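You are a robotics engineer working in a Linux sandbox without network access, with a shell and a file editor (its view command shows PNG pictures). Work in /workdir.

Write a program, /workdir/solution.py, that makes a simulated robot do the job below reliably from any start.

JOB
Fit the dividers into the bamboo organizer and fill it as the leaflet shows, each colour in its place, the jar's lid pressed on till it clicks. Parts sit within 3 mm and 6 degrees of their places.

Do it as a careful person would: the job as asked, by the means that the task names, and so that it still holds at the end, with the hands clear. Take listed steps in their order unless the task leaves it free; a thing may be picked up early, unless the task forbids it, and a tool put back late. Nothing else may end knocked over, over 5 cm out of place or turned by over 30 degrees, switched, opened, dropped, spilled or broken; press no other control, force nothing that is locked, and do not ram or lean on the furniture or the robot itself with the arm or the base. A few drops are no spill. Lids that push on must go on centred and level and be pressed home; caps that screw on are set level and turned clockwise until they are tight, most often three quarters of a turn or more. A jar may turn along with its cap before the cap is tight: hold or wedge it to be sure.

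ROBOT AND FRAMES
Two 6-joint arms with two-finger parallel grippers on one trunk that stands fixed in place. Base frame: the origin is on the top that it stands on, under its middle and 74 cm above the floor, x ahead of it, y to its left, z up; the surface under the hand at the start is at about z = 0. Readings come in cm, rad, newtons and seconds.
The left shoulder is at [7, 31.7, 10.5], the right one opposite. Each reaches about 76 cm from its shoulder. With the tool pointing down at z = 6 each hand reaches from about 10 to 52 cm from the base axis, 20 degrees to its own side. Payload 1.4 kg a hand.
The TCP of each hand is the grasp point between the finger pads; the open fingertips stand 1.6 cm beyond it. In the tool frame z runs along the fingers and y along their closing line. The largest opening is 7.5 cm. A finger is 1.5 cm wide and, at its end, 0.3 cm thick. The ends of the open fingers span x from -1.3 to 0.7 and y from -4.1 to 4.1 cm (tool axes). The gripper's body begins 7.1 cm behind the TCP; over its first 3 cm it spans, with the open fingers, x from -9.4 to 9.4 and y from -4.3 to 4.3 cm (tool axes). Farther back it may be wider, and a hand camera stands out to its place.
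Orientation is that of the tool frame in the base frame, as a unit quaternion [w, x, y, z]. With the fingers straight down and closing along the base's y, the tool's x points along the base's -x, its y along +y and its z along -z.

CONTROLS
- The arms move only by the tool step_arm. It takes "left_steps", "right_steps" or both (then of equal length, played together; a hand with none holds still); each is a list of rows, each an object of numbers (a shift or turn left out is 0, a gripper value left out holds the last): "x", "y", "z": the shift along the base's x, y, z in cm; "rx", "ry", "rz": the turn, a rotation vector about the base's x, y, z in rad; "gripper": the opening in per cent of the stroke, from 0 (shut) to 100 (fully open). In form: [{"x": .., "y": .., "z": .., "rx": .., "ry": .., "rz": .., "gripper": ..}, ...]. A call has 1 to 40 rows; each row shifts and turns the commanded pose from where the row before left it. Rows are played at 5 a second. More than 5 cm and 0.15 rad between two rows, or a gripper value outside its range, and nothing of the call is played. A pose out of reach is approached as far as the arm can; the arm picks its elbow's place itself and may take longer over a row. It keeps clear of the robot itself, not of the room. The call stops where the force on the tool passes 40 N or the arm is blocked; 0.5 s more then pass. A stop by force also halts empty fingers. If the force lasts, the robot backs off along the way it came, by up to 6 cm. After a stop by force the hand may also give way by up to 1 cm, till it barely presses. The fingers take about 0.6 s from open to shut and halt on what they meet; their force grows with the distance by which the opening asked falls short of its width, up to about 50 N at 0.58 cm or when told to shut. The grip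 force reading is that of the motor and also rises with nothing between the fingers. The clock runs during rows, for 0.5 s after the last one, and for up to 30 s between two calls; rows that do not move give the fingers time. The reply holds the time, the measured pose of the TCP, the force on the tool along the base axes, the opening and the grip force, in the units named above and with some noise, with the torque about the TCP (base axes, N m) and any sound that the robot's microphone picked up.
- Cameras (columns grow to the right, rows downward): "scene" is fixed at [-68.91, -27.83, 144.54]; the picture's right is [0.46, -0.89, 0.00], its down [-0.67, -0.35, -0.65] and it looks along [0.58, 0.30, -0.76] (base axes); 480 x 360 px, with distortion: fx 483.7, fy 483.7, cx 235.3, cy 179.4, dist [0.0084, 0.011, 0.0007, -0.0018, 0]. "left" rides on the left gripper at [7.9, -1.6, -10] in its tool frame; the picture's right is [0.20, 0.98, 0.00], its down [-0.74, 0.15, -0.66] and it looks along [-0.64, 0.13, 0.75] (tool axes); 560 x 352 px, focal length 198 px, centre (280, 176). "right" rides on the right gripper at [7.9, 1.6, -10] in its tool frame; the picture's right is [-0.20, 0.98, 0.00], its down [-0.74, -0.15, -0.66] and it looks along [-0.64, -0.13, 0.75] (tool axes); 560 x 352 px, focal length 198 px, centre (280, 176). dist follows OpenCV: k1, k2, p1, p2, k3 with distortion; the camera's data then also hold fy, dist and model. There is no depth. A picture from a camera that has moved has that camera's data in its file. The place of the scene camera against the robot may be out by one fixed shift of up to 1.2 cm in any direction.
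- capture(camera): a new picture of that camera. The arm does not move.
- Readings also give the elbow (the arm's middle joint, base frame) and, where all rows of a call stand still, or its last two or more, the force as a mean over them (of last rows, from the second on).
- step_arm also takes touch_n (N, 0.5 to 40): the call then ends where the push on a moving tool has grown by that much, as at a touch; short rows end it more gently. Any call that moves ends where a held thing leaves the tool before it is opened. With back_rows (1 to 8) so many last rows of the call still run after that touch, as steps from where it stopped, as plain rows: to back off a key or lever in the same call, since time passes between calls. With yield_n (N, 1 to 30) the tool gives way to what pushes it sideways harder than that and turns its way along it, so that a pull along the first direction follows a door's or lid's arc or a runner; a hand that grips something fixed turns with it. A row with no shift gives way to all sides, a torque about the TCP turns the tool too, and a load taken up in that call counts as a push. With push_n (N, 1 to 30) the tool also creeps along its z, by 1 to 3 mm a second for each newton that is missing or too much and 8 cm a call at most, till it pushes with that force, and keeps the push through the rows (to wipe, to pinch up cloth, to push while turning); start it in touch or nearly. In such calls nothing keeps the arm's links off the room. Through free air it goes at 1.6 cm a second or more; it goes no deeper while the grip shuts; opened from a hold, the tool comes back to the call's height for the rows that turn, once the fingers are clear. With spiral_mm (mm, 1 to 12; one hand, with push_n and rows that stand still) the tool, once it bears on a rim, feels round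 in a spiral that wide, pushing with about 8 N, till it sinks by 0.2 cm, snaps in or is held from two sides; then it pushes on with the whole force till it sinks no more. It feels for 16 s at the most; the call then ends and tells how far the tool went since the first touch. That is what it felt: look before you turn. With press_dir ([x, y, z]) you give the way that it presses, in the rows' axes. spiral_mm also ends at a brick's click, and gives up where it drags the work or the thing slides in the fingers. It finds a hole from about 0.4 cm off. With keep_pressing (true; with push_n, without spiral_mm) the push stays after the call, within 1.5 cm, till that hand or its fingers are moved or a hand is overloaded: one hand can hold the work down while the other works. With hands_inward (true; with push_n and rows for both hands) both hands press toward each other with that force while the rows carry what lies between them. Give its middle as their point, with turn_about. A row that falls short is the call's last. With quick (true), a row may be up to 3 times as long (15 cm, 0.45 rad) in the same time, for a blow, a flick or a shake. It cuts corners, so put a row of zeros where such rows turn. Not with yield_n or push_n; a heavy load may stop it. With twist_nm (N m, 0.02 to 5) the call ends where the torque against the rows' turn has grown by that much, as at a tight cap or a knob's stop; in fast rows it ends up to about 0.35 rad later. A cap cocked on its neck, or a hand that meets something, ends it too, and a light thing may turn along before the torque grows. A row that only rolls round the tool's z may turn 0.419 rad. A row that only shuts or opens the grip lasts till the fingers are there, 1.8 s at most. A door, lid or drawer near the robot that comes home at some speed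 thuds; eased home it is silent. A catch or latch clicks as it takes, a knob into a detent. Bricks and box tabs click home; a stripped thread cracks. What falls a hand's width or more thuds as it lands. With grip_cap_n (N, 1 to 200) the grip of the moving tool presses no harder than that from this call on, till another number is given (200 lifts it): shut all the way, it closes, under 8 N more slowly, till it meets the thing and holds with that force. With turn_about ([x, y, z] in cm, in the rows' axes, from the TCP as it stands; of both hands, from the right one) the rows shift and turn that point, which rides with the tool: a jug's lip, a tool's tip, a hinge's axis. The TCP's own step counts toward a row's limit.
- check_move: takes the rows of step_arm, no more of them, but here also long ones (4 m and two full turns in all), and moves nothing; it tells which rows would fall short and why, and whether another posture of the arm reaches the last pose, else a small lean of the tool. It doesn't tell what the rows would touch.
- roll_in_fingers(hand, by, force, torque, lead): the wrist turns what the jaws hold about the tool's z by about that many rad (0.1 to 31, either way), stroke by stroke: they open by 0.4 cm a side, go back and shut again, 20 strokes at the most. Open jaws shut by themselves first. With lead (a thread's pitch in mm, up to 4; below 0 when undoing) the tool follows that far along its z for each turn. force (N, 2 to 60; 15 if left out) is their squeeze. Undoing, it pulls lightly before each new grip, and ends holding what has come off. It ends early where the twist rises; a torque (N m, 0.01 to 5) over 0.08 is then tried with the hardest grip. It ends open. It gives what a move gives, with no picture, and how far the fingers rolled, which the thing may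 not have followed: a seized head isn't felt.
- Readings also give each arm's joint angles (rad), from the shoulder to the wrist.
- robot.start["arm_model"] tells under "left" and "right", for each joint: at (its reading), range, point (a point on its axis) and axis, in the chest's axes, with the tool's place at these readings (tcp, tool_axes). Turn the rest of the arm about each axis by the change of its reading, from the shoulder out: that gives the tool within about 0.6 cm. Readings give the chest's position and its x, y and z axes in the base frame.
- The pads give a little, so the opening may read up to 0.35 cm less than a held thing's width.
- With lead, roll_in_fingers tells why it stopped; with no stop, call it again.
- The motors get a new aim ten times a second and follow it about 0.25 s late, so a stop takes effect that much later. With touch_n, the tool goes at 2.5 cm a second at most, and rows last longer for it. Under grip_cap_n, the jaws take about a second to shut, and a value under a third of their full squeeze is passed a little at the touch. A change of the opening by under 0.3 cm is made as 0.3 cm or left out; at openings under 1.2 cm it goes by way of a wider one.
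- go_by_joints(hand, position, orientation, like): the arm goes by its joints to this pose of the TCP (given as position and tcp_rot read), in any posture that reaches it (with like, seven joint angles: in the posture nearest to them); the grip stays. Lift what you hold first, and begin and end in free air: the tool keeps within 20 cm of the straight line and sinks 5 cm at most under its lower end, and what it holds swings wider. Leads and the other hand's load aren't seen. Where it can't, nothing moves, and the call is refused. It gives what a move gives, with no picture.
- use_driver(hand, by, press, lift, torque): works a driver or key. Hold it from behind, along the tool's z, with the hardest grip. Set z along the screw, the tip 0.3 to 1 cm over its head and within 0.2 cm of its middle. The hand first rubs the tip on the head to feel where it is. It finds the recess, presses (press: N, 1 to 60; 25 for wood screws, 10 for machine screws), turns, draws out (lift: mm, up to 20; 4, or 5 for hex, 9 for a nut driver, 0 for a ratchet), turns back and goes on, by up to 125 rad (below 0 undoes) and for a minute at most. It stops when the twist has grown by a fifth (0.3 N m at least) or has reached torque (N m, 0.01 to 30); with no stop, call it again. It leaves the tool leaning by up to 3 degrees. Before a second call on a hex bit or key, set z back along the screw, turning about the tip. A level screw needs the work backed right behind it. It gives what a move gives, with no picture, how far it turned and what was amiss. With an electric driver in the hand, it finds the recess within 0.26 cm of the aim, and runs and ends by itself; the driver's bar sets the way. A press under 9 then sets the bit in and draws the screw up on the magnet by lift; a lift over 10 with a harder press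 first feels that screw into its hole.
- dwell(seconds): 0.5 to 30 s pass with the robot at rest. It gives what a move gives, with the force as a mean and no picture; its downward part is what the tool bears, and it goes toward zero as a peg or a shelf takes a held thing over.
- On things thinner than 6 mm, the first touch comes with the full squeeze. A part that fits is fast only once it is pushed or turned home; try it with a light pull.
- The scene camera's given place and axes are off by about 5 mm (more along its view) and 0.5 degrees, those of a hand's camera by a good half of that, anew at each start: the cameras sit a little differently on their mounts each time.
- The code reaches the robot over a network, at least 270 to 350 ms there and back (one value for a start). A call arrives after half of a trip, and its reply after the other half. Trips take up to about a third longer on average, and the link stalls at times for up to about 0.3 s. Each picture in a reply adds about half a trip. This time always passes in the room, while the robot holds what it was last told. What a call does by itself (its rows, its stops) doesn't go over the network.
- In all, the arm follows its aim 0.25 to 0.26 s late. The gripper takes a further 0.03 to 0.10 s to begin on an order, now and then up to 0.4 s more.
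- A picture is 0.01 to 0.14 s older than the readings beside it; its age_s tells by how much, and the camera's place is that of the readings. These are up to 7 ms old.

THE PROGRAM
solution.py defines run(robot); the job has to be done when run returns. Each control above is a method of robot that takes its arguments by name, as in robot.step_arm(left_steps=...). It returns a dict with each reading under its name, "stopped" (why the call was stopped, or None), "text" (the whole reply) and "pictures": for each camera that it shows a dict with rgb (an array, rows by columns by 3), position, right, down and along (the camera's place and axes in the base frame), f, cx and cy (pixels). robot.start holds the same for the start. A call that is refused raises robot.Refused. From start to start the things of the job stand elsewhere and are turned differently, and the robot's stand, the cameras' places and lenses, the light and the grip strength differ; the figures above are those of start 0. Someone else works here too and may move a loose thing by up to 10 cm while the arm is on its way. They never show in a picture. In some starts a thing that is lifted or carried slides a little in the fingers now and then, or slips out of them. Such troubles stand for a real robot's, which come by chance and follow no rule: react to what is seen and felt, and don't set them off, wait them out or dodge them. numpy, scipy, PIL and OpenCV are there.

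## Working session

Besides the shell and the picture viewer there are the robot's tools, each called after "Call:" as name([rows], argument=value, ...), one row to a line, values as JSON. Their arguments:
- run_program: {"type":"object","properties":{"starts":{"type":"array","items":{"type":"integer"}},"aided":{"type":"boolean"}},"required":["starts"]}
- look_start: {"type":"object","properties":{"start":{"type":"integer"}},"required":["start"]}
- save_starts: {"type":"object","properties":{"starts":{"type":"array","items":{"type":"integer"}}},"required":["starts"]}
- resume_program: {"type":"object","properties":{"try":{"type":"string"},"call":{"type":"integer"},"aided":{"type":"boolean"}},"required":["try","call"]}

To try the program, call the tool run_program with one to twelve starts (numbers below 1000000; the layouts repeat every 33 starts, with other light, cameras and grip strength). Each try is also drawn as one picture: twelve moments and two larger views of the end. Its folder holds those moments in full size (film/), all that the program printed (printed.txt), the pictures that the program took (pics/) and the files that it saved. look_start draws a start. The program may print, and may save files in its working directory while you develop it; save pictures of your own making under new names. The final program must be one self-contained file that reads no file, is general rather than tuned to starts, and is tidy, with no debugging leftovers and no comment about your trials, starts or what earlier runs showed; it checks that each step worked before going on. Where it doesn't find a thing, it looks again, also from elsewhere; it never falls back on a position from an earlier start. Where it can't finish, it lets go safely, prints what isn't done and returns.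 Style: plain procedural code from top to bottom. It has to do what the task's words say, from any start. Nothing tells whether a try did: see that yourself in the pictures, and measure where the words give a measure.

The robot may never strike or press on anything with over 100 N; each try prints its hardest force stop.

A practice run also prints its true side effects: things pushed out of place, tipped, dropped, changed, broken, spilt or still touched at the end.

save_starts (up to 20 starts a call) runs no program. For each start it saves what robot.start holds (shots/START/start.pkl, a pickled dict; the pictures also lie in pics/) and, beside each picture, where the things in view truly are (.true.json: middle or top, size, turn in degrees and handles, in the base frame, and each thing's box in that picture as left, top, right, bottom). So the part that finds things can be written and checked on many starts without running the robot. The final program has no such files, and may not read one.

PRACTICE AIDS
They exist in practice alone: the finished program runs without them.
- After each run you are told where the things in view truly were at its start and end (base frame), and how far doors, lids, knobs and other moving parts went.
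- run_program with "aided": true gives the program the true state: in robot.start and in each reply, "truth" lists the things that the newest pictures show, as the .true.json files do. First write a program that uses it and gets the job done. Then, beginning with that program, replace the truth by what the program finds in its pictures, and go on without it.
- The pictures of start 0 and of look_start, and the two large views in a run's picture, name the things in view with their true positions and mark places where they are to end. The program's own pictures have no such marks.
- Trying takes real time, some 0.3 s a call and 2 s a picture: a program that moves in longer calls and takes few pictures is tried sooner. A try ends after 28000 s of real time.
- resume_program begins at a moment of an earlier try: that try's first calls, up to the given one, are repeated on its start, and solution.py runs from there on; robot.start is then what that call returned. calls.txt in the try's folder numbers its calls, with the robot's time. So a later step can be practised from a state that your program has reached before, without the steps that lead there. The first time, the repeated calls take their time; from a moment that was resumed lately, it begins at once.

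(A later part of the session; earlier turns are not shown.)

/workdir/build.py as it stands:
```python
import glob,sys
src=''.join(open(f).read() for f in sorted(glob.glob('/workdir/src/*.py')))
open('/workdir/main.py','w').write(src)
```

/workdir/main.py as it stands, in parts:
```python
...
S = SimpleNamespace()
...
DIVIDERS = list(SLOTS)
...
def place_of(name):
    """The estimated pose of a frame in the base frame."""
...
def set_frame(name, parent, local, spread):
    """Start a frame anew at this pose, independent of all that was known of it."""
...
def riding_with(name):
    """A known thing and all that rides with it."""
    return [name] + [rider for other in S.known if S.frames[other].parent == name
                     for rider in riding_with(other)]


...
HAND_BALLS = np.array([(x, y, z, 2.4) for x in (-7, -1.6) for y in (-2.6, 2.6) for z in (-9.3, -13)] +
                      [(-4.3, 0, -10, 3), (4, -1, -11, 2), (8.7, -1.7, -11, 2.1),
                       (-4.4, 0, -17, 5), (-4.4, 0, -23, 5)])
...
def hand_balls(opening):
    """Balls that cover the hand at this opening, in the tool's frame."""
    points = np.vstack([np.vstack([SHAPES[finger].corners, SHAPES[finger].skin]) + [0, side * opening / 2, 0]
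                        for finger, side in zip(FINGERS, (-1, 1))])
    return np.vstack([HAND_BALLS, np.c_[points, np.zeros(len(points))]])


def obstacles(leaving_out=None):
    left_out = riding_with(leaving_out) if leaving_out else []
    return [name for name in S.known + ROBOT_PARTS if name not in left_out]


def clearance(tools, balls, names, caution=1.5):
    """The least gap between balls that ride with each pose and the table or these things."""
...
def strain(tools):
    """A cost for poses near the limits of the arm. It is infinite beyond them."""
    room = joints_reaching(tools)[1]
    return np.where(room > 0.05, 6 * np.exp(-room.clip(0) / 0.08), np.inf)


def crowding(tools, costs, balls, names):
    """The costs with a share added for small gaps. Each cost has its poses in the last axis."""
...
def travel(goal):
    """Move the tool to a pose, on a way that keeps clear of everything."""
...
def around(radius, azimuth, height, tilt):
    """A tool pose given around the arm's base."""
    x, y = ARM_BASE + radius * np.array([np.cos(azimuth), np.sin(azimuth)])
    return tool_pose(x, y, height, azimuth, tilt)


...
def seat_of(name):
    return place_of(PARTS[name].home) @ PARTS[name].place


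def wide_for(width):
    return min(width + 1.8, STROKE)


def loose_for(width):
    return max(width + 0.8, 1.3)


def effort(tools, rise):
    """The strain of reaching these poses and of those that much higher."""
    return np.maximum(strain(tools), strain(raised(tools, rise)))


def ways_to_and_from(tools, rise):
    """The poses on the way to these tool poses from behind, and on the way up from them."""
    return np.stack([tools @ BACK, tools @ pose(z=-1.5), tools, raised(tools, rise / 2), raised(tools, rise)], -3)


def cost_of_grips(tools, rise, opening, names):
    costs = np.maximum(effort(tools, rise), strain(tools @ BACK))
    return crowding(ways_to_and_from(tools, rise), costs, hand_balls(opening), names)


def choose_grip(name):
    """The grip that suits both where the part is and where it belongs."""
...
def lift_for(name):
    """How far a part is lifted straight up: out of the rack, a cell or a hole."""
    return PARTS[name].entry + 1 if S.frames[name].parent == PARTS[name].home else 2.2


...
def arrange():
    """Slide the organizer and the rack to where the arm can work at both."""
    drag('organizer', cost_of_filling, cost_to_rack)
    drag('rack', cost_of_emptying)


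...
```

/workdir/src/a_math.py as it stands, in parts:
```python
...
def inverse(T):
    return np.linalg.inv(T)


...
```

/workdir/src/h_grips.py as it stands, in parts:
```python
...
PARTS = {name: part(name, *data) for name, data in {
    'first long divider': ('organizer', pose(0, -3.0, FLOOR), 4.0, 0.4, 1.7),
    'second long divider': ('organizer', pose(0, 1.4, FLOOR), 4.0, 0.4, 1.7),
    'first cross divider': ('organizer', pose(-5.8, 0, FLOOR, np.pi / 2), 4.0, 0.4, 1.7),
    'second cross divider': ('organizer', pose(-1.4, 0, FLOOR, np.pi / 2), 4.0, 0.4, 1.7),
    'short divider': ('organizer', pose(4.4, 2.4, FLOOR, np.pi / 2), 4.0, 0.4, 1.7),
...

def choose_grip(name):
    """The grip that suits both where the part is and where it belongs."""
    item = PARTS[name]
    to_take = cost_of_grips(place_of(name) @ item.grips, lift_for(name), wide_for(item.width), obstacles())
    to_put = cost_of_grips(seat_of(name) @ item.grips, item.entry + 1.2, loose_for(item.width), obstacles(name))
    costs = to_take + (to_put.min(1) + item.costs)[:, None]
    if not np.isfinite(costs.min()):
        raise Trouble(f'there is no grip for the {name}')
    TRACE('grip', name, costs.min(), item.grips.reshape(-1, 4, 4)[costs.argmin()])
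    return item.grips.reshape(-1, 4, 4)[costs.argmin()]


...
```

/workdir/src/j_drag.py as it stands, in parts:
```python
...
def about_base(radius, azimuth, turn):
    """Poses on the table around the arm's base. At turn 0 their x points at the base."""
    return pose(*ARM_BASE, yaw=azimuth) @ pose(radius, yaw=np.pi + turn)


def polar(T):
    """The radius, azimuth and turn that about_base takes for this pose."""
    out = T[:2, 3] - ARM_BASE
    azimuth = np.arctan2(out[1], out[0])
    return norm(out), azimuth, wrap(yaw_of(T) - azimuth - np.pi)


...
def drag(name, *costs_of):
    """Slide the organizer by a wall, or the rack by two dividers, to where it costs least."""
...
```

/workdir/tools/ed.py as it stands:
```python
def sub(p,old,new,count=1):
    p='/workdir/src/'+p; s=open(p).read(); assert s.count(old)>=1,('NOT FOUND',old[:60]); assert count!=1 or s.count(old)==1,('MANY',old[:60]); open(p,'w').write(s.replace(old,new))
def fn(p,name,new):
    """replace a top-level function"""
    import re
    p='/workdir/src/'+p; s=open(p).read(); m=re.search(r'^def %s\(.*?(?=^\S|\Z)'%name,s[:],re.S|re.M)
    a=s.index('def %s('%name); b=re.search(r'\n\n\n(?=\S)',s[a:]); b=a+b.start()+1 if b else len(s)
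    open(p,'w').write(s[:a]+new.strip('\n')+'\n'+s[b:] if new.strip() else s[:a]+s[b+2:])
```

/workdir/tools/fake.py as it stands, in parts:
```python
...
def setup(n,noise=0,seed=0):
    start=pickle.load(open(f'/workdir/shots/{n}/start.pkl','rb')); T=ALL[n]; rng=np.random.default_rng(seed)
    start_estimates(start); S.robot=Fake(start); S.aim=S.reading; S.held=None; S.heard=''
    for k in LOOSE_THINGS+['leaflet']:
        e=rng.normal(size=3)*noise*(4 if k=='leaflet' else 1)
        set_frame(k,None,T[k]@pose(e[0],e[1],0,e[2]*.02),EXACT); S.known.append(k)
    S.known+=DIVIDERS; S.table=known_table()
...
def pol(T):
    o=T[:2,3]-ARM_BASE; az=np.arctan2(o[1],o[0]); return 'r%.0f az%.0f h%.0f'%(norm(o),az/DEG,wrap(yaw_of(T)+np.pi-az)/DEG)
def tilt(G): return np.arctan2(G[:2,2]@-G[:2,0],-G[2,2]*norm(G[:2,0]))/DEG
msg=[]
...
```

```bash
cd /workdir; cat src/i_put.py src/j_drag.py src/y_survey.py; cat solution.py; cat tools/devrun.py
```

```text
# ---------------------------------------------------------------- putting parts in

# How a divider is started: the depths of its leading and its other end, and its shift lengthwise.
DIVIDER_STEPS = np.array([(-0.25, -1.35, -0.15), (0.45, -0.65, -0.15), (0.7, -0.3, 0.15),
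                          (0.9, 0.6, 0.5), (1.1, 1.1, 0.45)])


def tool_over_seat(name, offset):
    """The tool's pose that holds the part at this offset from its seat."""
    return seat_of(name) @ offset @ S.turn @ relative('hand', name)


def off_seat(name):
    """The part's shift and turn away from its seat, along the seat's axes."""
    offsets = inverse(seat_of(name)) @ place_of(name) @ inverse(PARTS[name].turns)
    offset = to_twist(offsets[np.trace(offsets, axis1=1, axis2=2).argmax()])
    return offset * [1, 1, 1, 1, 1, len(PARTS[name].turns) <= 2]


def slanted(name, steps):
    """A divider's offsets from its seat at these steps."""
    leading, other, along = steps.T
    return pose(along, 0, PARTS[name].entry - (leading + other) / 2,
                pitch=(leading - other) / (2 * SHAPES[name].half[0]))


def wiggle(rows, along, across):
    """Offsets that sweep to and fro: lengthwise, crosswise and about the upright axis."""
    phase = S.reply['t'] * 5 + np.arange(rows)
    size = np.minimum(1, np.arange(rows)[::-1] / 2)
    return pose(along * size * np.sin(0.8 * phase), across * size * np.sin(1.13 * phase), 0,
                0.08 * across * size * np.sin(0.61 * phase))


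def choose_turn(name):
    """Choose which way round the held part goes in."""
    item = PARTS[name]
    tools = seat_of(name) @ item.turns @ relative('hand', name)
    costs = cost_of_grips(tools, item.entry + 1.2, loose_for(item.width), obstacles(name))
    if not np.isfinite(costs.min()):
        costs = effort(tools, item.entry + 1.2) - 10 * clearance(tools, hand_balls(S.opening), obstacles(name))
    if not np.isfinite(costs.min()):
        raise Trouble(f'the {name} cannot be put in as it is held')
    S.turn = item.turns[(costs + 0.02 * apart(place_of('hand'), tools)).argmin()]


def line_up(name):
    """Bring the held part to just over its way in, guided by the camera."""
    item = PARTS[name]
    start = slanted(name, DIVIDER_STEPS[0]) if name in DIVIDERS else pose(z=item.entry + 0.3)
    for height, tolerance in ((0.3, 0.2), (0, 0.1), (0, 0.07)):
        if name not in look(item.home):
            raise Trouble(f'the {name} does not show in the fingers')
        settle(tool_over_seat(name, raised(start, height)), tolerance)
    TRACE('over', name, off_seat(name), None)


def start_in_grooves(name):
    """Set one end of a divider into its groove, draw it home there and let the other follow."""
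    trail = difference(S.reading, S.aim)
    for before, step in zip(DIVIDER_STEPS, DIVIDER_STEPS[1:]):
        offsets = slanted(name, np.linspace(before, step, 9)[1:]) @ wiggle(8, 0, 0.06)
        play([shifted(reading_for(tool), trail) for tool in tool_over_seat(name, offsets)])
        trail = 0.7 * trail
        trail[2] = max(trail[2], S.aim[2, 3] - S.reading[2, 3])
        TRACE('start', name, off_seat(name), np.array(S.reply['left_contact_force']))
    # The organizer has slid along with the divider.
    loosen_on_table('organizer', 0.4, 0.02)
    hold_to(name, 'organizer', PARTS[name].place @ pose(0.03, 0, off_seat(name)[2]), [0.05, 0.05, 9, 9, 9, 0.004])


def lower(name, bottom):
    """Lower the part with a light push, wiggling it where it catches. Tells if it got down."""
    aim = height = off_seat(name)[2]
    stalls = 0
    while stalls < 5:
        tight = stalls > 0 or name in DIVIDERS[2:] and 1.7 < height < 2.9
        before, aim = aim, max(height - (0.3 if tight else 0.55), bottom - 0.15 * (stalls > 0))
        rows, size = (10, 0.08 + 0.03 * stalls) if tight else (3, 0)
        offsets = pose(z=np.linspace(before, aim, rows + 1)[1:]) @ wiggle(rows, size, size)
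        play([reading_for(tool) for tool in tool_over_seat(name, offsets)])
        way_down, height = height - off_seat(name)[2], off_seat(name)[2]
        TRACE('lower', name, np.array([aim, height, stalls]), np.array(S.reply['left_contact_force']))
        if height < bottom + 0.12:
            return True
        stalls = stalls + 1 if way_down < 0.16 or height - aim > 0.2 else 0
    return False


def put_in(name):
    """Put the held part onto its seat and let go of it."""
    item = PARTS[name]
    choose_turn(name)
    travel(tool_over_seat(name, pose(z=item.entry + 1.2)))
    for _ in range(4):
        line_up(name)
        if name in DIVIDERS:
            start_in_grooves(name)
        down = lower(name, 0 if name in DIVIDERS else 0.45)
        if down and name not in DIVIDERS:
            look(item.home)
            settle(tool_over_seat(name, pose(z=0.25)), 0.08)
            nudge(np.array([0, 0, -0.05 - off_seat(name)[2], 0, 0, 0]))
        if down:
            let_go(item.width, item.depth)
            set_frame(name, item.home, item.place @ S.turn, [0.15, 0.15, 0.15, 0.02, 0.02, 0.02])
            return
        slide(raised(place_of('hand'), item.entry + 1.5 - off_seat(name)[2]), 0.4)
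        loosen(name, [0.4, 0.02, 0.3, 0.005, 0.15, 0.005], relative('hand', name))
        loosen_on_table('organizer', 0.2, 0.02)
    raise Trouble(f'the {name} does not go in')


# ---------------------------------------------------------------- sliding the organizer and the rack

def about_base(radius, azimuth, turn):
    """Poses on the table around the arm's base. At turn 0 their x points at the base."""
    return pose(*ARM_BASE, yaw=azimuth) @ pose(radius, yaw=np.pi + turn)


def polar(T):
    """The radius, azimuth and turn that about_base takes for this pose."""
    out = T[:2, 3] - ARM_BASE
    azimuth = np.arctan2(out[1], out[0])
    return norm(out), azimuth, wrap(yaw_of(T) - azimuth - np.pi)


def outline_of(name):
    """Points round a thing and what rides with it, a little over the table."""
    corners = corners_of(riding_with(name))[:, :2]
    hull = corners[ConvexHull(corners).vertices]
    points = np.vstack([np.linspace(a, b, int(norm(b - a) / 1.5) + 1, endpoint=False)
                        for a, b in zip(hull, np.roll(hull, 1, 0))])
    return np.c_[points, np.full(len(points), 1.35)]


def room_on_table(name, places, names):
    """The gap that a thing keeps to these others at each pose, or -1 where the table may end."""
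    balls = np.pad(outline_of(name), ((0, 0), (0, 1)))
    gaps = np.full(len(places), -1.0)
    supported = np.flatnonzero((places[:, :2, 3] @ S.table[:, :2].T + S.table[:, 2]).max(1) < 1)
    for some in np.array_split(supported, len(supported) // 5000 + 1):
        gaps[some] = clearance(places[some], balls, names, 1.0)
    return gaps


def known_table():
    """The edges of the part of the table that is known, since things stand on it."""
    feet = [carry(place_of(name), SHAPES[name].corners) for name in S.known + ['trunk', 'arm base']]
    return ConvexHull(np.vstack(feet)[:, :2]).equations


def wall_grips():
    """Grips on the organizer's four walls, with their costs."""
    side, along, turn, tilt = combinations(range(4), [-0.7, -0.35, 0, 0.35, 0.7], [0, np.pi], TILTS[1::2])
    out, half = np.where(side % 2, 10.5, 7.7), np.where(side % 2, 7.2, 10)
    grips = pose(yaw=side * np.pi / 2) @ grip_at(along * half, out, RIM - 1.4, turn, tilt)
    return grips, 3 * abs(along) + 2 * tilt


def clamp_grips():
    """Grips that clamp two neighbouring dividers, and with them the rack, with their costs."""
    pairs = np.array([(-5.1, 5.1), (-1.7, 7.5), (1.7, 7.5), (5.1, 10.3)])
    pair, along, turn, tilt, roll = combinations(range(4), [-0.8, -0.4, 0, 0.4, 0.8, 0.95], [0, np.pi],
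                                                 np.array([10, 25, 36, 44, 50, 56]) * DEG, [-0.15, 0, 0.15])
    x, y = along * pairs[pair, 1] * np.cos(turn - np.pi), pairs[pair, 0]
    costs = 0.3 * np.hypot(x, y) + 3 * tilt + 40 * abs(roll) + 4 * (along > 0.9)
    return grip_at(x, y, 3.2 + 0.7 * tilt, turn, tilt, roll), costs


def effort_for(name, places, rise):
    """The least cost of gripping a part at each of these places, whatever stands around."""
    grips, costs = PARTS[name].grips[:, ::1 if name == 'stand' else 3], PARTS[name].costs
    if name in DIVIDERS:
        # The hand can only take a divider from the end of the rack that faces the arm.
        usable = np.flatnonzero(grips[:, 0, 0, 0] * np.cos(polar(place_of('rack'))[2]) > 0)[::2]
        grips, costs = grips[usable], costs[usable]
    return np.minimum((effort(places[:, None, None] @ grips, rise).min(2) + costs).min(1), 25)


def cost_of_filling(places):
    """How badly each pose of the organizer suits the arm for filling it."""
    return 6 * sum(effort_for(name, places @ PARTS[name].place, 5.5)
                   for name in DIVIDERS[::2] + ['stand', 'red polish', 'jar'])


def cost_of_emptying(places):
    """How badly each pose of the rack suits the arm for taking out the dividers."""
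    costs = [effort_for(name, places @ S.frames[name].local, 2.5) for name in riding_with('rack')[1:]]
    return 20 * (np.max(costs, 0) - 1.6).clip(0)


def outside_organizer(places, points):
    """How far each set of points stays outside the organizer at each of its poses."""
    local = carry(inverse(places), points.reshape(-1, 3))[..., :2]
    return (abs(local) - SHAPES['organizer'].half[:2]).max(-1).reshape(len(places), len(points), -1).min(-1)


def cost_to_rack(places):
    """What it costs to serve the rack with the organizer at each of these poses."""
    rack = place_of('rack')
    radius, aside, turn = combinations([46, 50, 53, 56, 59], np.arange(-16, 17, 4) * DEG, [-0.35, 0, 0.35])
    goals = about_base(radius, polar(rack)[1] + aside, turn)
    others = [name for name in obstacles('rack') if name not in riding_with('organizer')]
    goals = np.array([rack, *goals[room_on_table('rack', goals, others) > 0.6]])
    costs = cost_of_emptying(goals) + apart(rack, goals) + 8 * (np.arange(len(goals)) > 0)
    overlap = (1.2 - outside_organizer(places, carry(goals, outline_of('rack')[::3]))).clip(0)
    total = (costs + 15 * overlap).min(1)
    grips, grip_costs = clamp_grips()
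    grip_costs = grip_costs + cost_of_grips(rack @ grips, 0.3, wide_for(3.7), others)
    if costs[0] > 30 and np.isfinite(grip_costs.min()):
        # The hand camera has to pass beside the organizer while the rack is drawn in.
        cameras = carry(rack @ grips[np.isfinite(grip_costs)], HAND_BALLS[10, :3])
        lanes = cameras + np.linspace(0, 9, 4)[:, None] * unit(np.r_[ARM_BASE - rack[:2, 3], 0])
        overlap = (3.2 - outside_organizer(places, lanes)).clip(0) * (cameras[:, 0, 2] < RIM + 3)
        total += (grip_costs[np.isfinite(grip_costs)] + 15 * overlap).min(1)
    return total


def way_on_table(name, cost_by_turn, cost_by_place=None):
    """Poses along a free way on which a thing slides to where it costs least, and the gain.

    The first cost is the same all round the arm's base, and the second may depend on the place.
    """
    radius, azimuth, turn = polar(place_of(name))
    steps = np.array([np.arange(-18, 9), np.arange(-26, 27), np.arange(-20, 21)], object)
    size = [len(step) for step in steps]
    cells = np.array(combinations(*steps)).T
    states = [radius, azimuth, turn] + cells * [1.25, 1.25 / max(radius, 45), 0.1]
    places, start = about_base(*states.T), np.flatnonzero(~cells.any(1))[0]
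    gaps = room_on_table(name, places, obstacles(name))
    free = (gaps > min(0.25, gaps[start] - 0.2)) & (states[:, 0] > 24) & (gaps != -1)
    free[start] = True
    weights = 1 + 12 * np.exp(-gaps / 0.3)
    ends, lengths = [], []
    for move in np.array(combinations(*[[-1, 0, 1]] * 3)).T[:13]:
        a = np.flatnonzero(free & ((cells + move >= cells[0]) & (cells + move <= cells[-1])).all(1))
        b = a + move @ [size[1] * size[2], size[2], 1]
        ends.append(np.array([a, b])[:, free[b]])
        lengths.append(norm(move) * (weights[a] + weights[b])[free[b]] / 2)
    graph = csr_matrix((np.hstack(lengths), np.hstack(ends)), shape=(len(cells),) * 2)
    total, before = dijkstra(graph, directed=False, indices=start, return_predecessors=True)
    by_turn = cost_by_turn(places.reshape(*size, 4, 4)[:, 26].reshape(-1, 4, 4))
    total += np.broadcast_to(by_turn.reshape(size[0], 1, -1), size).ravel() + weights
    some = np.r_[start, np.argsort(total)[:min(np.isfinite(total).sum(), 9000):3]]
    total = total[some] + (cost_by_place(places[some]) if cost_by_place else 0)
    way = [some[total.argmin()]]
    while way[-1] != start:
        way.append(before[way[-1]])
    way = np.repeat(states[way[::-1]], 2, 0)
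    for _ in range(4):
        way[1:-1] = (way[:-2] + 2 * way[1:-1] + way[2:]) / 4
    return about_base(*way.T), total[0] - total.min()


def best_handle(name, way, grips, costs, width):
    """The grip that takes a thing farthest along a way, and the part of the way that it covers."""
    costs = costs + cost_of_grips(way[0] @ grips, 0.3, wide_for(width), obstacles())
    grips, costs = grips[np.isfinite(costs)], costs[np.isfinite(costs)]
    reached = np.zeros(len(grips), int)
    for k in range(1, len(way)):
        going = np.flatnonzero(reached == k - 1)
        tools = way[k] @ grips[going]
        fine = np.isfinite(strain(tools) + strain(tools @ BACK))
        if k % 2 and fine.any():
            fine[fine] = clearance(tools[fine], hand_balls(loose_for(width)), obstacles(name)) > 0.4
        reached[going[fine]] = k
    if not reached.any():
        raise Trouble(f'there is no grip for sliding the {name}')
    best = np.argmax(reached + 15 * (reached == len(way) - 1) - costs - 1e3 * (reached == 0))
    TRACE('handle', name, (reached[best], len(way) - 1, costs[best]), grips[best])
    return grips[best], way[:reached[best] + 1]


def drag(name, *costs_of):
    """Slide the organizer by a wall, or the rack by two dividers, to where it costs least."""
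    (grips, costs), width, force = (wall_grips(), 1.0, 30) if name == 'organizer' else (clamp_grips(), 3.7, 8)
    for _ in range(6):
        way, gain = way_on_table(name, *costs_of)
        TRACE('way', name, gain, way)
        if gain < 8:
            return
        grip, way = best_handle(name, way, grips, costs, width)
        close_on(name, grip, width, 2.0, force, 0.3)
        attach(name, 'hand')
        held, first = relative('hand', name), to_twist(inverse(way[0]) @ place_of(name))
        fading = np.linspace(1, 0, len(way))
        play([reading_for(raised(place @ from_twist(share * first) @ held, 0.15))
              for place, share in zip(way, fading)] + [reading_for(way[-1] @ held)])
        let_go(width, 2.0)
        place = place_of(name)
        set_frame(name, None, pose(*place[:2, 3], 0, yaw_of(place)), EXACT)
        loosen_on_table(name, 0.7, 0.08)
        look()


def arrange():
    """Slide the organizer and the rack to where the arm can work at both."""
    drag('organizer', cost_of_filling, cost_to_rack)
    drag('rack', cost_of_emptying)


# ---------------------------------------------------------------- the survey

# Poses for looking round: radius and azimuth about the arm's base, height and tilt.
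NEAR_LOOKS = [(27, 25, 17, 22), (27, -10, 17, 22), (23, -20, 15, 6), (27, -45, 17, 22), (23, -50, 15, 6),
              (22, -80, 15, 6), (16, -70, 14.5, 0), (16, -25, 14.5, 0), (23, 10, 15, 6)]
FAR_LOOKS = [(42, 12, 15, 30), (44, -14, 15, 34), (38, -35, 15, 22), (36, -58, 15, 22), (30, -78, 15, 15)]


def go_and_look_from(radius, azimuth, height, tilt):
    travel(around(radius, azimuth * DEG, height, tilt * DEG))
    return take_picture()


def missing():
    return [name for name in LOOSE_THINGS if name not in S.known or name in S.lost]


def survey():
    """Look over the table and find everything on it."""
    pictures = [go_and_look_from(*place) for place in NEAR_LOOKS]
    S.table_colour = colour_of_table(pictures)
    views = [make_view(pictures[k]) for k in (2, 8, 1, 0, 3, 4, 5, 7, 6)]
    for view in views[:3]:
        fit_fingers(view)
    for view in views[:5]:
        observe(view, sought=['organizer'])
    if 'organizer' not in S.known:
        raise Trouble('the organizer was not found')
    find_leaflet(views[:7])
    turn_organizer_right(views[:4])
    for view in views:
        observe(view)
    note_reply(S.reply)
    out = place_of('organizer')[:2, 3] - ARM_BASE
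    views = []
    for aside in (8, -8):
        views.append(make_view(go_and_look_from(norm(out) - 3, np.arctan2(out[1], out[0]) / DEG + aside, 13, 32)))
        observe(views[-1])
    turn_organizer_right(views)
    for view in views:
        observe(view)
    for place in FAR_LOOKS:
        if missing():
            observe(make_view(go_and_look_from(*place)))
    S.table = known_table()
import sys; sys.path.insert(0,'/workdir/tools')
from devrun import *
def run(robot):
    begin(robot)
    try:
        survey(); log('missing',missing()); save('survey')
        for k,c in (('organizer',organizer_cost),('rack',rack_cost)):
            drag(k,c,work_places(k)); save(k)
        for name in PARTS:
            pick_up(name); put_in(name)
            loosen_on_table('organizer',0.15,0.015); look(name); log('RESULT',name,deg(off_seat(name))); save(name.replace(' ','_'))
    except Exception: log(traceback.format_exc())
    log('time',time.time()-D.t0)
"""dev harness: counts calls, logs to log.txt, stores snapshots"""
import sys,pickle,os,time,traceback,copy; sys.path.insert(0,'/workdir'); sys.path.insert(0,'/workdir/tools')
os.environ['OMP_NUM_THREADS']='1'
import main as M
from main import *
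np.set_printoptions(precision=2,suppress=True,linewidth=200)
D=SimpleNamespace(n=0,looks=0,truth=None,t0=time.time())
def log(*a):
    with open('log.txt','a') as f: print('%4d'%D.n,*a,file=f)
def snapshot():
    return {k:v for k,v in vars(S).items() if k not in('robot','reply')}|{'reply':{k:v for k,v in S.reply.items() if k!='pictures'},'calls':D.n,'looks':D.looks}
def save(tag): pickle.dump(snapshot(),open(f'snap_{tag}.pkl','wb')); log('SNAP',tag)
def restore(path):
    d=pickle.load(open(path,'rb')); D.n=d.pop('calls'); D.looks=d.pop('looks'); vars(S).update(d)
class Wrap:
    def __init__(s,r): s.r=r; s.start=r.start; s.Refused=r.Refused
    def step_arm(s,**k):
        D.n+=1; r=s.r.step_arm(**k)
        if r['stopped']: log('STOP',r['stopped'])
        for w in ('click','thud','crack'):
            if w in r['text']: log('SOUND',[l for l in r['text'].split('\n') if w in l])
        return r
    def capture(s,**k):
        D.n+=1; r=s.r.capture(**k); D.truth=r.get('truth'); D.looks+=1
        if k['camera']=='left':
            d=snapshot(); d['covariance']=d['covariance']; p=dict(r['pictures']['left'])
            pickle.dump((d,p,D.truth),open('look_%04d.pkl'%D.n,'wb'))
        return r
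def pol(T):
    o=T[:2,3]-ARM_BASE; az=np.arctan2(o[1],o[0]); return 'r%.0f az%.0f h%.0f'%(norm(o),az/DEG,wrap(yaw_of(T)+np.pi-az)/DEG)
def tilt(G): return np.arctan2(G[:2,2]@-G[:2,0],-G[2,2]*norm(G[:2,0]))/DEG
def trace(k,name,a,b):
    if k=='grip': log('grip',name,'cost %.1f'%a,b[:3,3],'tilt %.0f'%tilt(b))
    elif k=='handle': log('handle',name,np.array(a),b[:3,3],'tilt %.0f'%tilt(b))
    elif k=='way': log('way',name,a,pol(b[0]),'->',pol(b[-1]))
    elif k in('over','start'): log(k,name,deg(a),b)
    elif k=='flip': log('flip',np.array(name))
    elif k in SHAPES or k=='fingers': pass
    else: log(k,name,a,b)
M.TRACE=trace
def begin(robot,snap=None):
    S.robot=Wrap(robot)
    if snap: restore(snap)
    else: start_estimates(robot.start); S.aim=S.reading; S.held=None; S.heard=''
def deg(t): return np.r_[t[:3],t[3:]/DEG]
def status(name):
    log('  off',deg(off_seat(name)),'lag',difference(S.aim,S.reading)[:3],'F',np.array(S.reply['left_contact_force']),'op %.2f'%S.opening,'inhand',deg(to_twist(inverse(D.grip)@relative(name,'hand'))) if S.held else '')
```

```bash
cd /workdir; export OMP_NUM_THREADS=1 OPENBLAS_NUM_THREADS=1; cat tools/ed.py tools/fake.py tools/see.py; sed -i 's/HAND_BALLS\[10, :3\]/HAND_BALLS[10:11, :3]/' src/j_drag.py; python3 build.py; cd tools; time python3 fake.py 2 3 4 5 8 10 14 16 19 22 2>&1 | tail -60
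```

```text
def sub(p,old,new,count=1):
    p='/workdir/src/'+p; s=open(p).read(); assert s.count(old)>=1,('NOT FOUND',old[:60]); assert count!=1 or s.count(old)==1,('MANY',old[:60]); open(p,'w').write(s.replace(old,new))
def fn(p,name,new):
    """replace a top-level function"""
    import re
    p='/workdir/src/'+p; s=open(p).read(); m=re.search(r'^def %s\(.*?(?=^\S|\Z)'%name,s[:],re.S|re.M)
    a=s.index('def %s('%name); b=re.search(r'\n\n\n(?=\S)',s[a:]); b=a+b.start()+1 if b else len(s)
    open(p,'w').write(s[:a]+new.strip('\n')+'\n'+s[b:] if new.strip() else s[:a]+s[b+2:])
from lab import *
import os
ALL=pickle.load(open('/workdir/tools/layouts.pkl','rb'))
class Fake:
    def __init__(s,start): s.start=start; s.T=read_pose(start); s.op=7.5; s.t=0; s.n=0
    def step_arm(s,left_steps,**k):
        s.n+=1
        for r in left_steps:
            st=np.array([r.get(a,0) for a in('x','y','z','rx','ry','rz')]); assert norm(st[:3])<5 and norm(st[3:])<0.15,st
            s.T=shifted(s.T,st); s.t+=.2
            if 'gripper' in r: s.op=r['gripper']*.075 or s.width
        return dict(left_position=s.T[:3,3],left_tcp_rot=np.roll(Rotation.from_matrix(s.T[:3,:3]).as_quat(),1),left_opening=s.op,left_contact_force=[0,0,0],left_gripper_force=0,stopped=None,text='click',t=s.t)
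def setup(n,noise=0,seed=0):
    start=pickle.load(open(f'/workdir/shots/{n}/start.pkl','rb')); T=ALL[n]; rng=np.random.default_rng(seed)
    start_estimates(start); S.robot=Fake(start); S.aim=S.reading; S.held=None; S.heard=''
    for k in LOOSE_THINGS+['leaflet']:
        e=rng.normal(size=3)*noise*(4 if k=='leaflet' else 1)
        set_frame(k,None,T[k]@pose(e[0],e[1],0,e[2]*.02),EXACT); S.known.append(k)
    S.known+=DIVIDERS; S.table=known_table()
M.look=lambda *a:set(S.known)
oc=M.close_on
def co(name,grip,width,*a): S.robot.width=width; oc(name,grip,width,*a)
M.close_on=co
def pol(T):
    o=T[:2,3]-ARM_BASE; az=np.arctan2(o[1],o[0]); return 'r%.0f az%.0f h%.0f'%(norm(o),az/DEG,wrap(yaw_of(T)+np.pi-az)/DEG)
def tilt(G): return np.arctan2(G[:2,2]@-G[:2,0],-G[2,2]*norm(G[:2,0]))/DEG
msg=[]
def tr(k,name,a,b):
    if k=='grip': msg.append('%s%.1f'%(name[:2],a))
    if k=='handle': msg.append('[%s %d/%d c%.0f t%.0f]'%(name[:3],*a,tilt(b)))
M.TRACE=tr
def state(): return {k:place_of(k) for k in S.known if k not in DIVIDERS or 1}
if __name__=='__main__':
  ims=[]
  for n in map(int,sys.argv[1:]) if sys.argv[1:] else range(33):
    setup(n,float(os.environ.get('N',0)),int(os.environ.get('SEED',0))); msg.clear(); t0=time.time()
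    try:
        travel(around(27,0,17,.4))
        M.arrange()
        for k,c in (('organizer',cost_of_filling),('rack',cost_of_emptying)): msg.append(pol(place_of(k))+' c%.0f'%c(place_of(k)[None])[0])
        ims.append(topview(state(),2.2,label=str(n),extra=[(carry(ALL[n][k],SHAPES[k].middle+SHAPES[k].half*np.array([[1,1,0],[1,-1,0],[-1,-1,0],[-1,1,0]])),(0,255,0)) for k in('organizer','rack')]))
        for k in PARTS:
            choose_grip(k); set_frame(k,PARTS[k].home,PARTS[k].place,EXACT)
    except Trouble as e: msg.append('!!! '+str(e))
    print(n,' '.join(m for m in msg if m[0]=='[' or m[0]=='!' or ' ' in m or float(m[2:])>4),'%.0fs'%(time.time()-t0),flush=True)
  cv2.imwrite('/workdir/v/a.png',sheet(ims,7))
"""see.py RUN call... [k=2] [crop=x0,y0,x1,y1] [raw=1] : replay looks and overlay"""
from lab import *
import glob
def load(run,call):
    d,p,tr=pickle.load(open(f'/workdir/runs/{run}/look_{call:04d}.pkl','rb')); d.pop('calls'); d.pop('looks'); vars(S).update(d); return p,tr
def replay(run,call,closely=()):
    p,tr=load(run,call); S.robot=SimpleNamespace(capture=lambda camera:{'pictures':{'left':p}})
    mv=M.make_view; keep=[]
    M.make_view=lambda q:keep.append(mv(q)) or keep[0]
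    try: seen=M.look(*closely)
    finally: M.make_view=mv
    return keep[0],tr
if __name__=='__main__':
    o=dict(a.split('=') for a in sys.argv[2:] if '=' in a); ims=[]
    for c in [int(a) for a in sys.argv[2:] if '=' not in a]:
        v,tr=replay(sys.argv[1],c,o['closely'].split(',') if 'closely' in o else ()); k=float(o.get('k',1)); k=int(k); crop=eval(o.get('crop','(0,0,560,280)'))
        print(c,'seen',sorted(v.seen),'lost',S.lost)
        if o.get('raw'): ims.append(cv2.resize(v.rgb[crop[1]:crop[3],crop[0]:crop[2],::-1].astype(np.uint8),None,fx=k,fy=k,interpolation=cv2.INTER_CUBIC))
        if o.get('raw')!='2': ims.append(overlay(v,k=k,crop=crop))
        cv2.putText(ims[-1],str(c),(3,14),0,.5,(0,0,255),2)
    cv2.imwrite('/workdir/v/a.png',sheet(ims,int(o.get('n',3))))
2 [org 35/35 c2 t16] [rac 21/21 c12 t56] r44 az-36 h-32 c22 r56 az-14 h4 c0 st4.1 7s
3 [org 23/23 c1 t16] [rac 27/27 c13 t56] r44 az-31 h-37 c19 r57 az-10 h1 c0 7s
4 [org 19/19 c1 t16] [rac 27/27 c13 t56] r38 az-33 h-31 c7 r56 az-16 h4 c0 7s
5 [org 29/29 c1 t16] [rac 26/31 c13 t56] [rac 5/5 c3 t36] r42 az-10 h21 c32 r57 az-25 h-5 c0 !!! there is no grip for the first cross divider 7s
8 [org 37/37 c1 t32] [rac 31/31 c18 t56] r46 az-14 h-57 c36 r58 az-34 h0 c2 !!! there is no grip for the short divider 5s
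10 [org 39/39 c1 t16] [rac 24/27 c6 t56] [rac 3/3 c3 t36] r34 az-4 h-39 c4 r56 az-13 h6 c0 8s
14 [org 37/37 c3 t16] [rac 18/25 c17 t56] [rac 7/7 c3 t44] r46 az-11 h-41 c28 r59 az-31 h4 c12 st4.3 8s
16 [org 35/35 c2 t32] [rac 24/27 c8 t56] [rac 3/3 c3 t36] r41 az-7 h-45 c11 r57 az-21 h1 c1 8s
19 [org 27/27 c1 t32] [rac 31/31 c13 t56] r49 az-35 h-39 c49 r57 az-9 h-2 c0 st5.0 7s
22 [org 17/17 c1 t0] [rac 27/27 c14 t56] r43 az-33 h-28 c19 r57 az-12 h1 c0 7s
real	1m9.656s
user	1m5.748s
sys	0m3.875s
```

View /workdir/v/a.png

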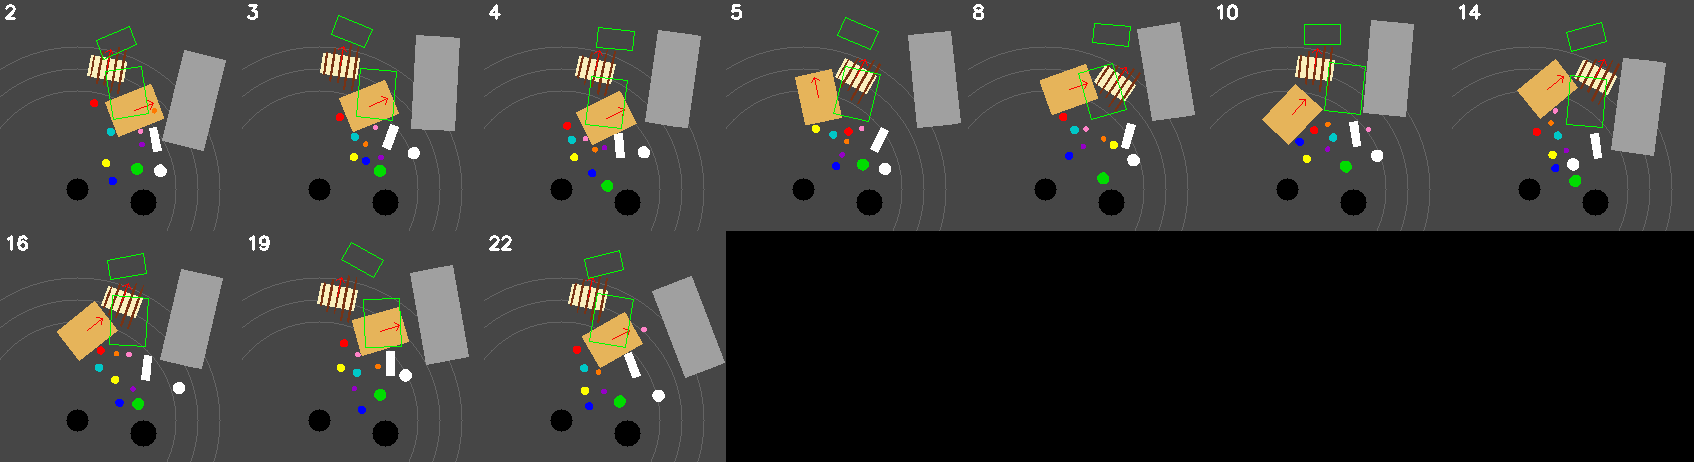

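```bash
cd /workdir/tools; export OMP_NUM_THREADS=1 OPENBLAS_NUM_THREADS=1; cat > why.py <<'E'
from fake import *
def why(name):
    item=PARTS[name]
    tk=place_of(name)@item.grips; pt=seat_of(name)@item.grips
    e1=np.maximum(effort(tk,lift_for(name)),strain(tk@BACK)); e2=np.maximum(effort(pt,item.entry+1.2),strain(pt@BACK))
    c1=cost_of_grips(tk,lift_for(name),wide_for(item.width),obstacles()); c2=cost_of_grips(pt,item.entry+1.2,loose_for(item.width),obstacles(name))
    f=np.isfinite
    print(name,'take reach',f(e1).sum(),'free',f(c1).sum(),'put reach',f(e2).sum(),'free',f(c2).sum(),'both reach',(f(e1.min(1))&f(e2.min(1))).sum(),'both',(f(c1.min(1))&f(c2.min(1))).sum())
    for k in np.flatnonzero(f(e1.min(1))&f(e2.min(1)))[:12]:
        G=item.grips[k,0]; 
        g1={o:clearance(ways_to_and_from(tk[k,0],2.2),hand_balls(wide_for(item.width)),[o]).min() for o in obstacles()}
        g2={o:clearance(ways_to_and_from(pt[k,0],5.2),hand_balls(loose_for(item.width)),[o]).min() for o in obstacles(name)}
        a=min(g1,key=g1.get); b=min(g2,key=g2.get)
        print('  x%.1f tilt%.0f'%(G[0,3],tilt(G)),a,'%.2f'%g1[a],b,'%.2f'%g2[b])
if __name__=='__main__':
  for n in map(int,sys.argv[1:]):
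    setup(n,float(os.environ.get('N',0)),int(os.environ.get('SEED',0))); travel(around(27,0,17,.4)); M.arrange(); print(n,pol(place_of('organizer')),pol(place_of('rack')))
    for k in PARTS:
        try: choose_grip(k)
        except Trouble: why(k)
        set_frame(k,PARTS[k].home,PARTS[k].place,EXACT)
E
python3 why.py 5 8
```

```text
5 r42 az-10 h21 r57 az-25 h-5
first cross divider take reach 44 free 44 put reach 85 free 33 both reach 0 both 0
second cross divider take reach 46 free 46 put reach 172 free 76 both reach 0 both 0
short divider take reach 26 free 26 put reach 121 free 62 both reach 0 both 0
8 r46 az-14 h-57 r58 az-34 h0
short divider take reach 24 free 23 put reach 76 free 31 both reach 24 both 0
  x-3.3 tilt40 organizer 0.34 teal polish 0.08
  x-2.7 tilt40 organizer 0.34 teal polish -0.09
  x-2.1 tilt40 organizer 0.34 teal polish -0.19
  x-1.5 tilt40 organizer 0.34 teal polish -0.37
  x-0.9 tilt40 organizer 0.34 teal polish -0.89
  x-0.3 tilt40 organizer 0.35 teal polish -1.37
  x0.3 tilt32 short divider 0.90 teal polish -0.59
  x0.3 tilt40 organizer 0.40 teal polish -1.70
  x0.9 tilt32 short divider 0.90 teal polish -1.00
  x0.9 tilt40 organizer 0.50 teal polish -1.80
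  x1.5 tilt32 short divider 0.90 teal polish -1.01
  x1.5 tilt40 organizer 0.64 teal polish -1.78
```

```bash
cd /workdir/tools; export OMP_NUM_THREADS=1 OPENBLAS_NUM_THREADS=1; cat > /tmp/e.py <<'E'
import sys; sys.path.insert(0,'/workdir/tools')
from ed import *
fn('j_drag.py','effort_for','''
def effort_for(name, places, rise, costs, names=()):
    """The least cost of gripping a part at each of these places, if its grips cost this much."""
    usable = np.flatnonzero(np.isfinite(costs))
    usable = usable[::1 + len(usable) // 50]
    tools = places[:, None, None] @ PARTS[name].grips[usable, ::1 if name == 'stand' else 3]
    efforts = effort(tools, rise)
    if names:
        efforts = crowding(tools[..., None, :, :], efforts, HAND_BALLS + [0, 0, 0, 0.4], names)
    return (efforts.min(2) + costs[usable]).min(1, initial=25)
''')
fn('j_drag.py','cost_of_filling','''
def cost_of_filling(places):
    """How badly each pose of the organizer suits the arm for filling it."""
    radius, azimuth, turn = polar(place_of('rack'))
    rack, total = about_base(min(radius, 56), azimuth, np.pi * (abs(turn) > 2)), 0
    for name in DIVIDERS[::2] + ['stand', 'red polish', 'jar']:
        costs = PARTS[name].costs
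        if name in DIVIDERS:
            costs = costs + effort(rack @ S.frames[name].local @ PARTS[name].grips[:, 0], 2.5)
        total += 6 * effort_for(name, places @ PARTS[name].place, 5.5, costs)
    return total
''')
fn('j_drag.py','cost_of_emptying','''
def cost_of_emptying(places):
    """How badly each pose of the rack suits the arm for taking out the dividers."""
    costs = []
    for name in riding_with('rack')[1:]:
        # The hand can only take a divider from the end of the rack that faces the arm.
        facing = PARTS[name].grips[:, 0, 0, 0] * (np.cos(polar(place_of('rack'))[2]) + 0.4) > 0
        costs.append(effort_for(name, places @ S.frames[name].local, 2.5,
                                np.where(facing, PARTS[name].costs, np.inf)))
    return 20 * (np.max(costs, 0) - 1.6).clip(0)
''')
s=open('/workdir/src/j_drag.py').read()
s+='''

def make_way_for(name):
    """Slide the organizer to where this part, as it can be taken, can also be put in."""
    item = PARTS[name]
    seat = inverse(place_of('organizer')) @ seat_of(name)
    costs = cost_of_taking(name).min(1) + item.costs
    around_it = obstacles('organizer')
    drag('organizer', lambda places: 3 * effort_for(name, places @ seat, item.entry + 1.5, costs),
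         lambda places: 3 * effort_for(name, places @ seat, item.entry + 1.5, costs, around_it))
'''
open('/workdir/src/j_drag.py','w').write(s)
sub('h_grips.py','''def choose_grip(name):''','''def cost_of_taking(name):
    item = PARTS[name]
    return cost_of_grips(place_of(name) @ item.grips, lift_for(name), wide_for(item.width), obstacles())


def choose_grip(name):''')
sub('h_grips.py','''    to_take = cost_of_grips(place_of(name) @ item.grips, lift_for(name), wide_for(item.width), obstacles())
''','')
sub('h_grips.py','costs = to_take + (to_put','costs = cost_of_taking(name) + (to_put')
E
python3 /tmp/e.py; cd ..; python3 build.py; cd tools; python3 - <<'E'
s=open('fake.py').read()
s=s.replace("""            choose_grip(k); set_frame""","""            try: choose_grip(k)
            except Trouble: msg.append('!way '+k); M.make_way_for(k); msg.append(pol(place_of('organizer'))); choose_grip(k)
            set_frame""")
open('fake.py','w').write(s)
E
(python3 fake.py 2 3 4 5 8 10 14 16 19 22 0 1 6 7 9 11 > /tmp/f1.txt 2>&1 &  python3 fake.py 12 13 15 17 18 20 21 23 24 25 26 27 28 29 30 31 32 > /tmp/f2.txt 2>&1; wait); cat /tmp/f1.txt /tmp/f2.txt
```

```text
2 [org 35/35 c2 t16] [rac 21/21 c12 t56] r44 az-35 h-32 c35 r56 az-13 h-2 c0 st4.1 6s
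3 [org 23/23 c1 t16] [rac 27/27 c6 t56] r44 az-30 h-37 c33 r57 az-9 h-5 c1 6s
4 [org 19/19 c1 t16] [rac 27/27 c6 t56] r40 az-33 h-31 c26 r56 az-15 h-2 c0 6s
5 [org 23/23 c1 t0] [rac 31/31 c7 t56] r49 az-38 h-47 c50 r56 az-13 h-5 c0 st5.6 6s
8 [org 31/35 c1 t32] [org 7/7 c1 t16] [rac 18/37 c18 t56] [rac 21/21 c4 t56] r47 az-13 h-47 c40 r54 az-38 h11 c0 st5.0 8s
10 [org 39/39 c1 t16] [rac 24/27 c6 t56] r35 az-4 h-39 c24 r58 az-13 h9 c8 5s
14 [org 37/37 c3 t16] [rac 18/25 c17 t56] [rac 7/7 c3 t44] r46 az-11 h-41 c39 r59 az-30 h-2 c11 st4.3 7s
16 [org 33/33 c2 t32] [rac 22/29 c17 t56] [rac 7/7 c3 t44] r42 az-8 h-51 c31 r56 az-26 h1 c0 st4.2 8s
19 [org 33/33 c5 t32] [rac 33/33 c8 t56] r48 az-32 h-51 c45 r55 az-7 h-8 c0 st5.7 6s
22 [org 15/15 c1 t0] [rac 29/29 c14 t56] r42 az-33 h-22 c32 r56 az-12 h1 c0 6s
0 [org 21/21 c0 t0] r32 az-10 h-6 c7 r46 az21 h43 c0 st4.2 6s
1 [org 27/27 c0 t0] [rac 3/3 c2 t25] r38 az-16 h-18 c19 r53 az10 h23 c0 7s
6 [org 25/25 c0 t0] [rac 5/5 c3 t36] r34 az-12 h-16 c19 r53 az11 h17 c0 7s
7 [org 21/21 c0 t0] r32 az-9 h-12 c14 r52 az20 h20 c0 6s
9 [org 21/21 c0 t0] [rac 5/5 c2 t25] r31 az-12 h-6 c10 r49 az12 h43 c0 8s
11 [org 19/19 c0 t0] r33 az-12 h-9 c12 r50 az22 h-4 c0 6s
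12 [org 23/23 c0 t0] [rac 5/5 c3 t36] r32 az-5 h-16 c17 r53 az17 h20 c0 7s
13 [org 21/21 c0 t0] [rac 15/15 c11 t36] r32 az-11 h-13 c15 r50 az10 h35 c0 6s
15 [org 19/19 c0 t0] [rac 9/9 c3 t36] r31 az-4 h-8 c9 r48 az18 h41 c0 7s
17 [org 31/31 c0 t0] [rac 5/5 c3 t36] r33 az-10 h-16 c22 r54 az16 h10 c0 7s
18 [org 25/25 c0 t0] r33 az-13 h-8 c12 r49 az26 h33 c0 6s
20 [org 27/27 c0 t0] [rac 7/7 c3 t36] r34 az-10 h-17 c14 r52 az15 h21 c0 7s
21 [org 25/25 c0 t0] r33 az-5 h-16 c20 r54 az21 h2 c0 6s
23 [org 17/17 c0 t0] r31 az-8 h-8 c14 r51 az19 h3 c0 6s
24 [org 33/33 c0 t0] [rac 5/5 c2 t25] r33 az-12 h-16 c13 r51 az12 h27 c0 7s
25 [org 19/19 c0 t0] r33 az-13 h-11 c15 r51 az25 h27 c0 6s
26 [org 23/23 c0 t0] [rac 5/5 c3 t25] r33 az-5 h-14 c18 r53 az17 h16 c0 7s
27 [org 23/23 c0 t0] [rac 9/9 c3 t44] r34 az-9 h-15 c14 r52 az17 h29 c0 8s
28 [org 27/27 c0 t0] [rac 5/5 c2 t25] r32 az-11 h-17 c15 r53 az9 h21 c0 7s
29 [org 23/23 c0 t0] r31 az-10 h-0 c8 r48 az19 h49 c3 6s
30 [org 23/23 c0 t0] r29 az-4 h-7 c14 r52 az14 h12 c0 6s
31 [org 25/25 c0 t0] [rac 5/5 c3 t25] r35 az-9 h-13 c19 r53 az13 h16 c0 7s
32 [org 29/29 c0 t0] [rac 11/11 c4 t36] r34 az-12 h-18 c11 r49 az11 h38 c0 st4.1 7s
```

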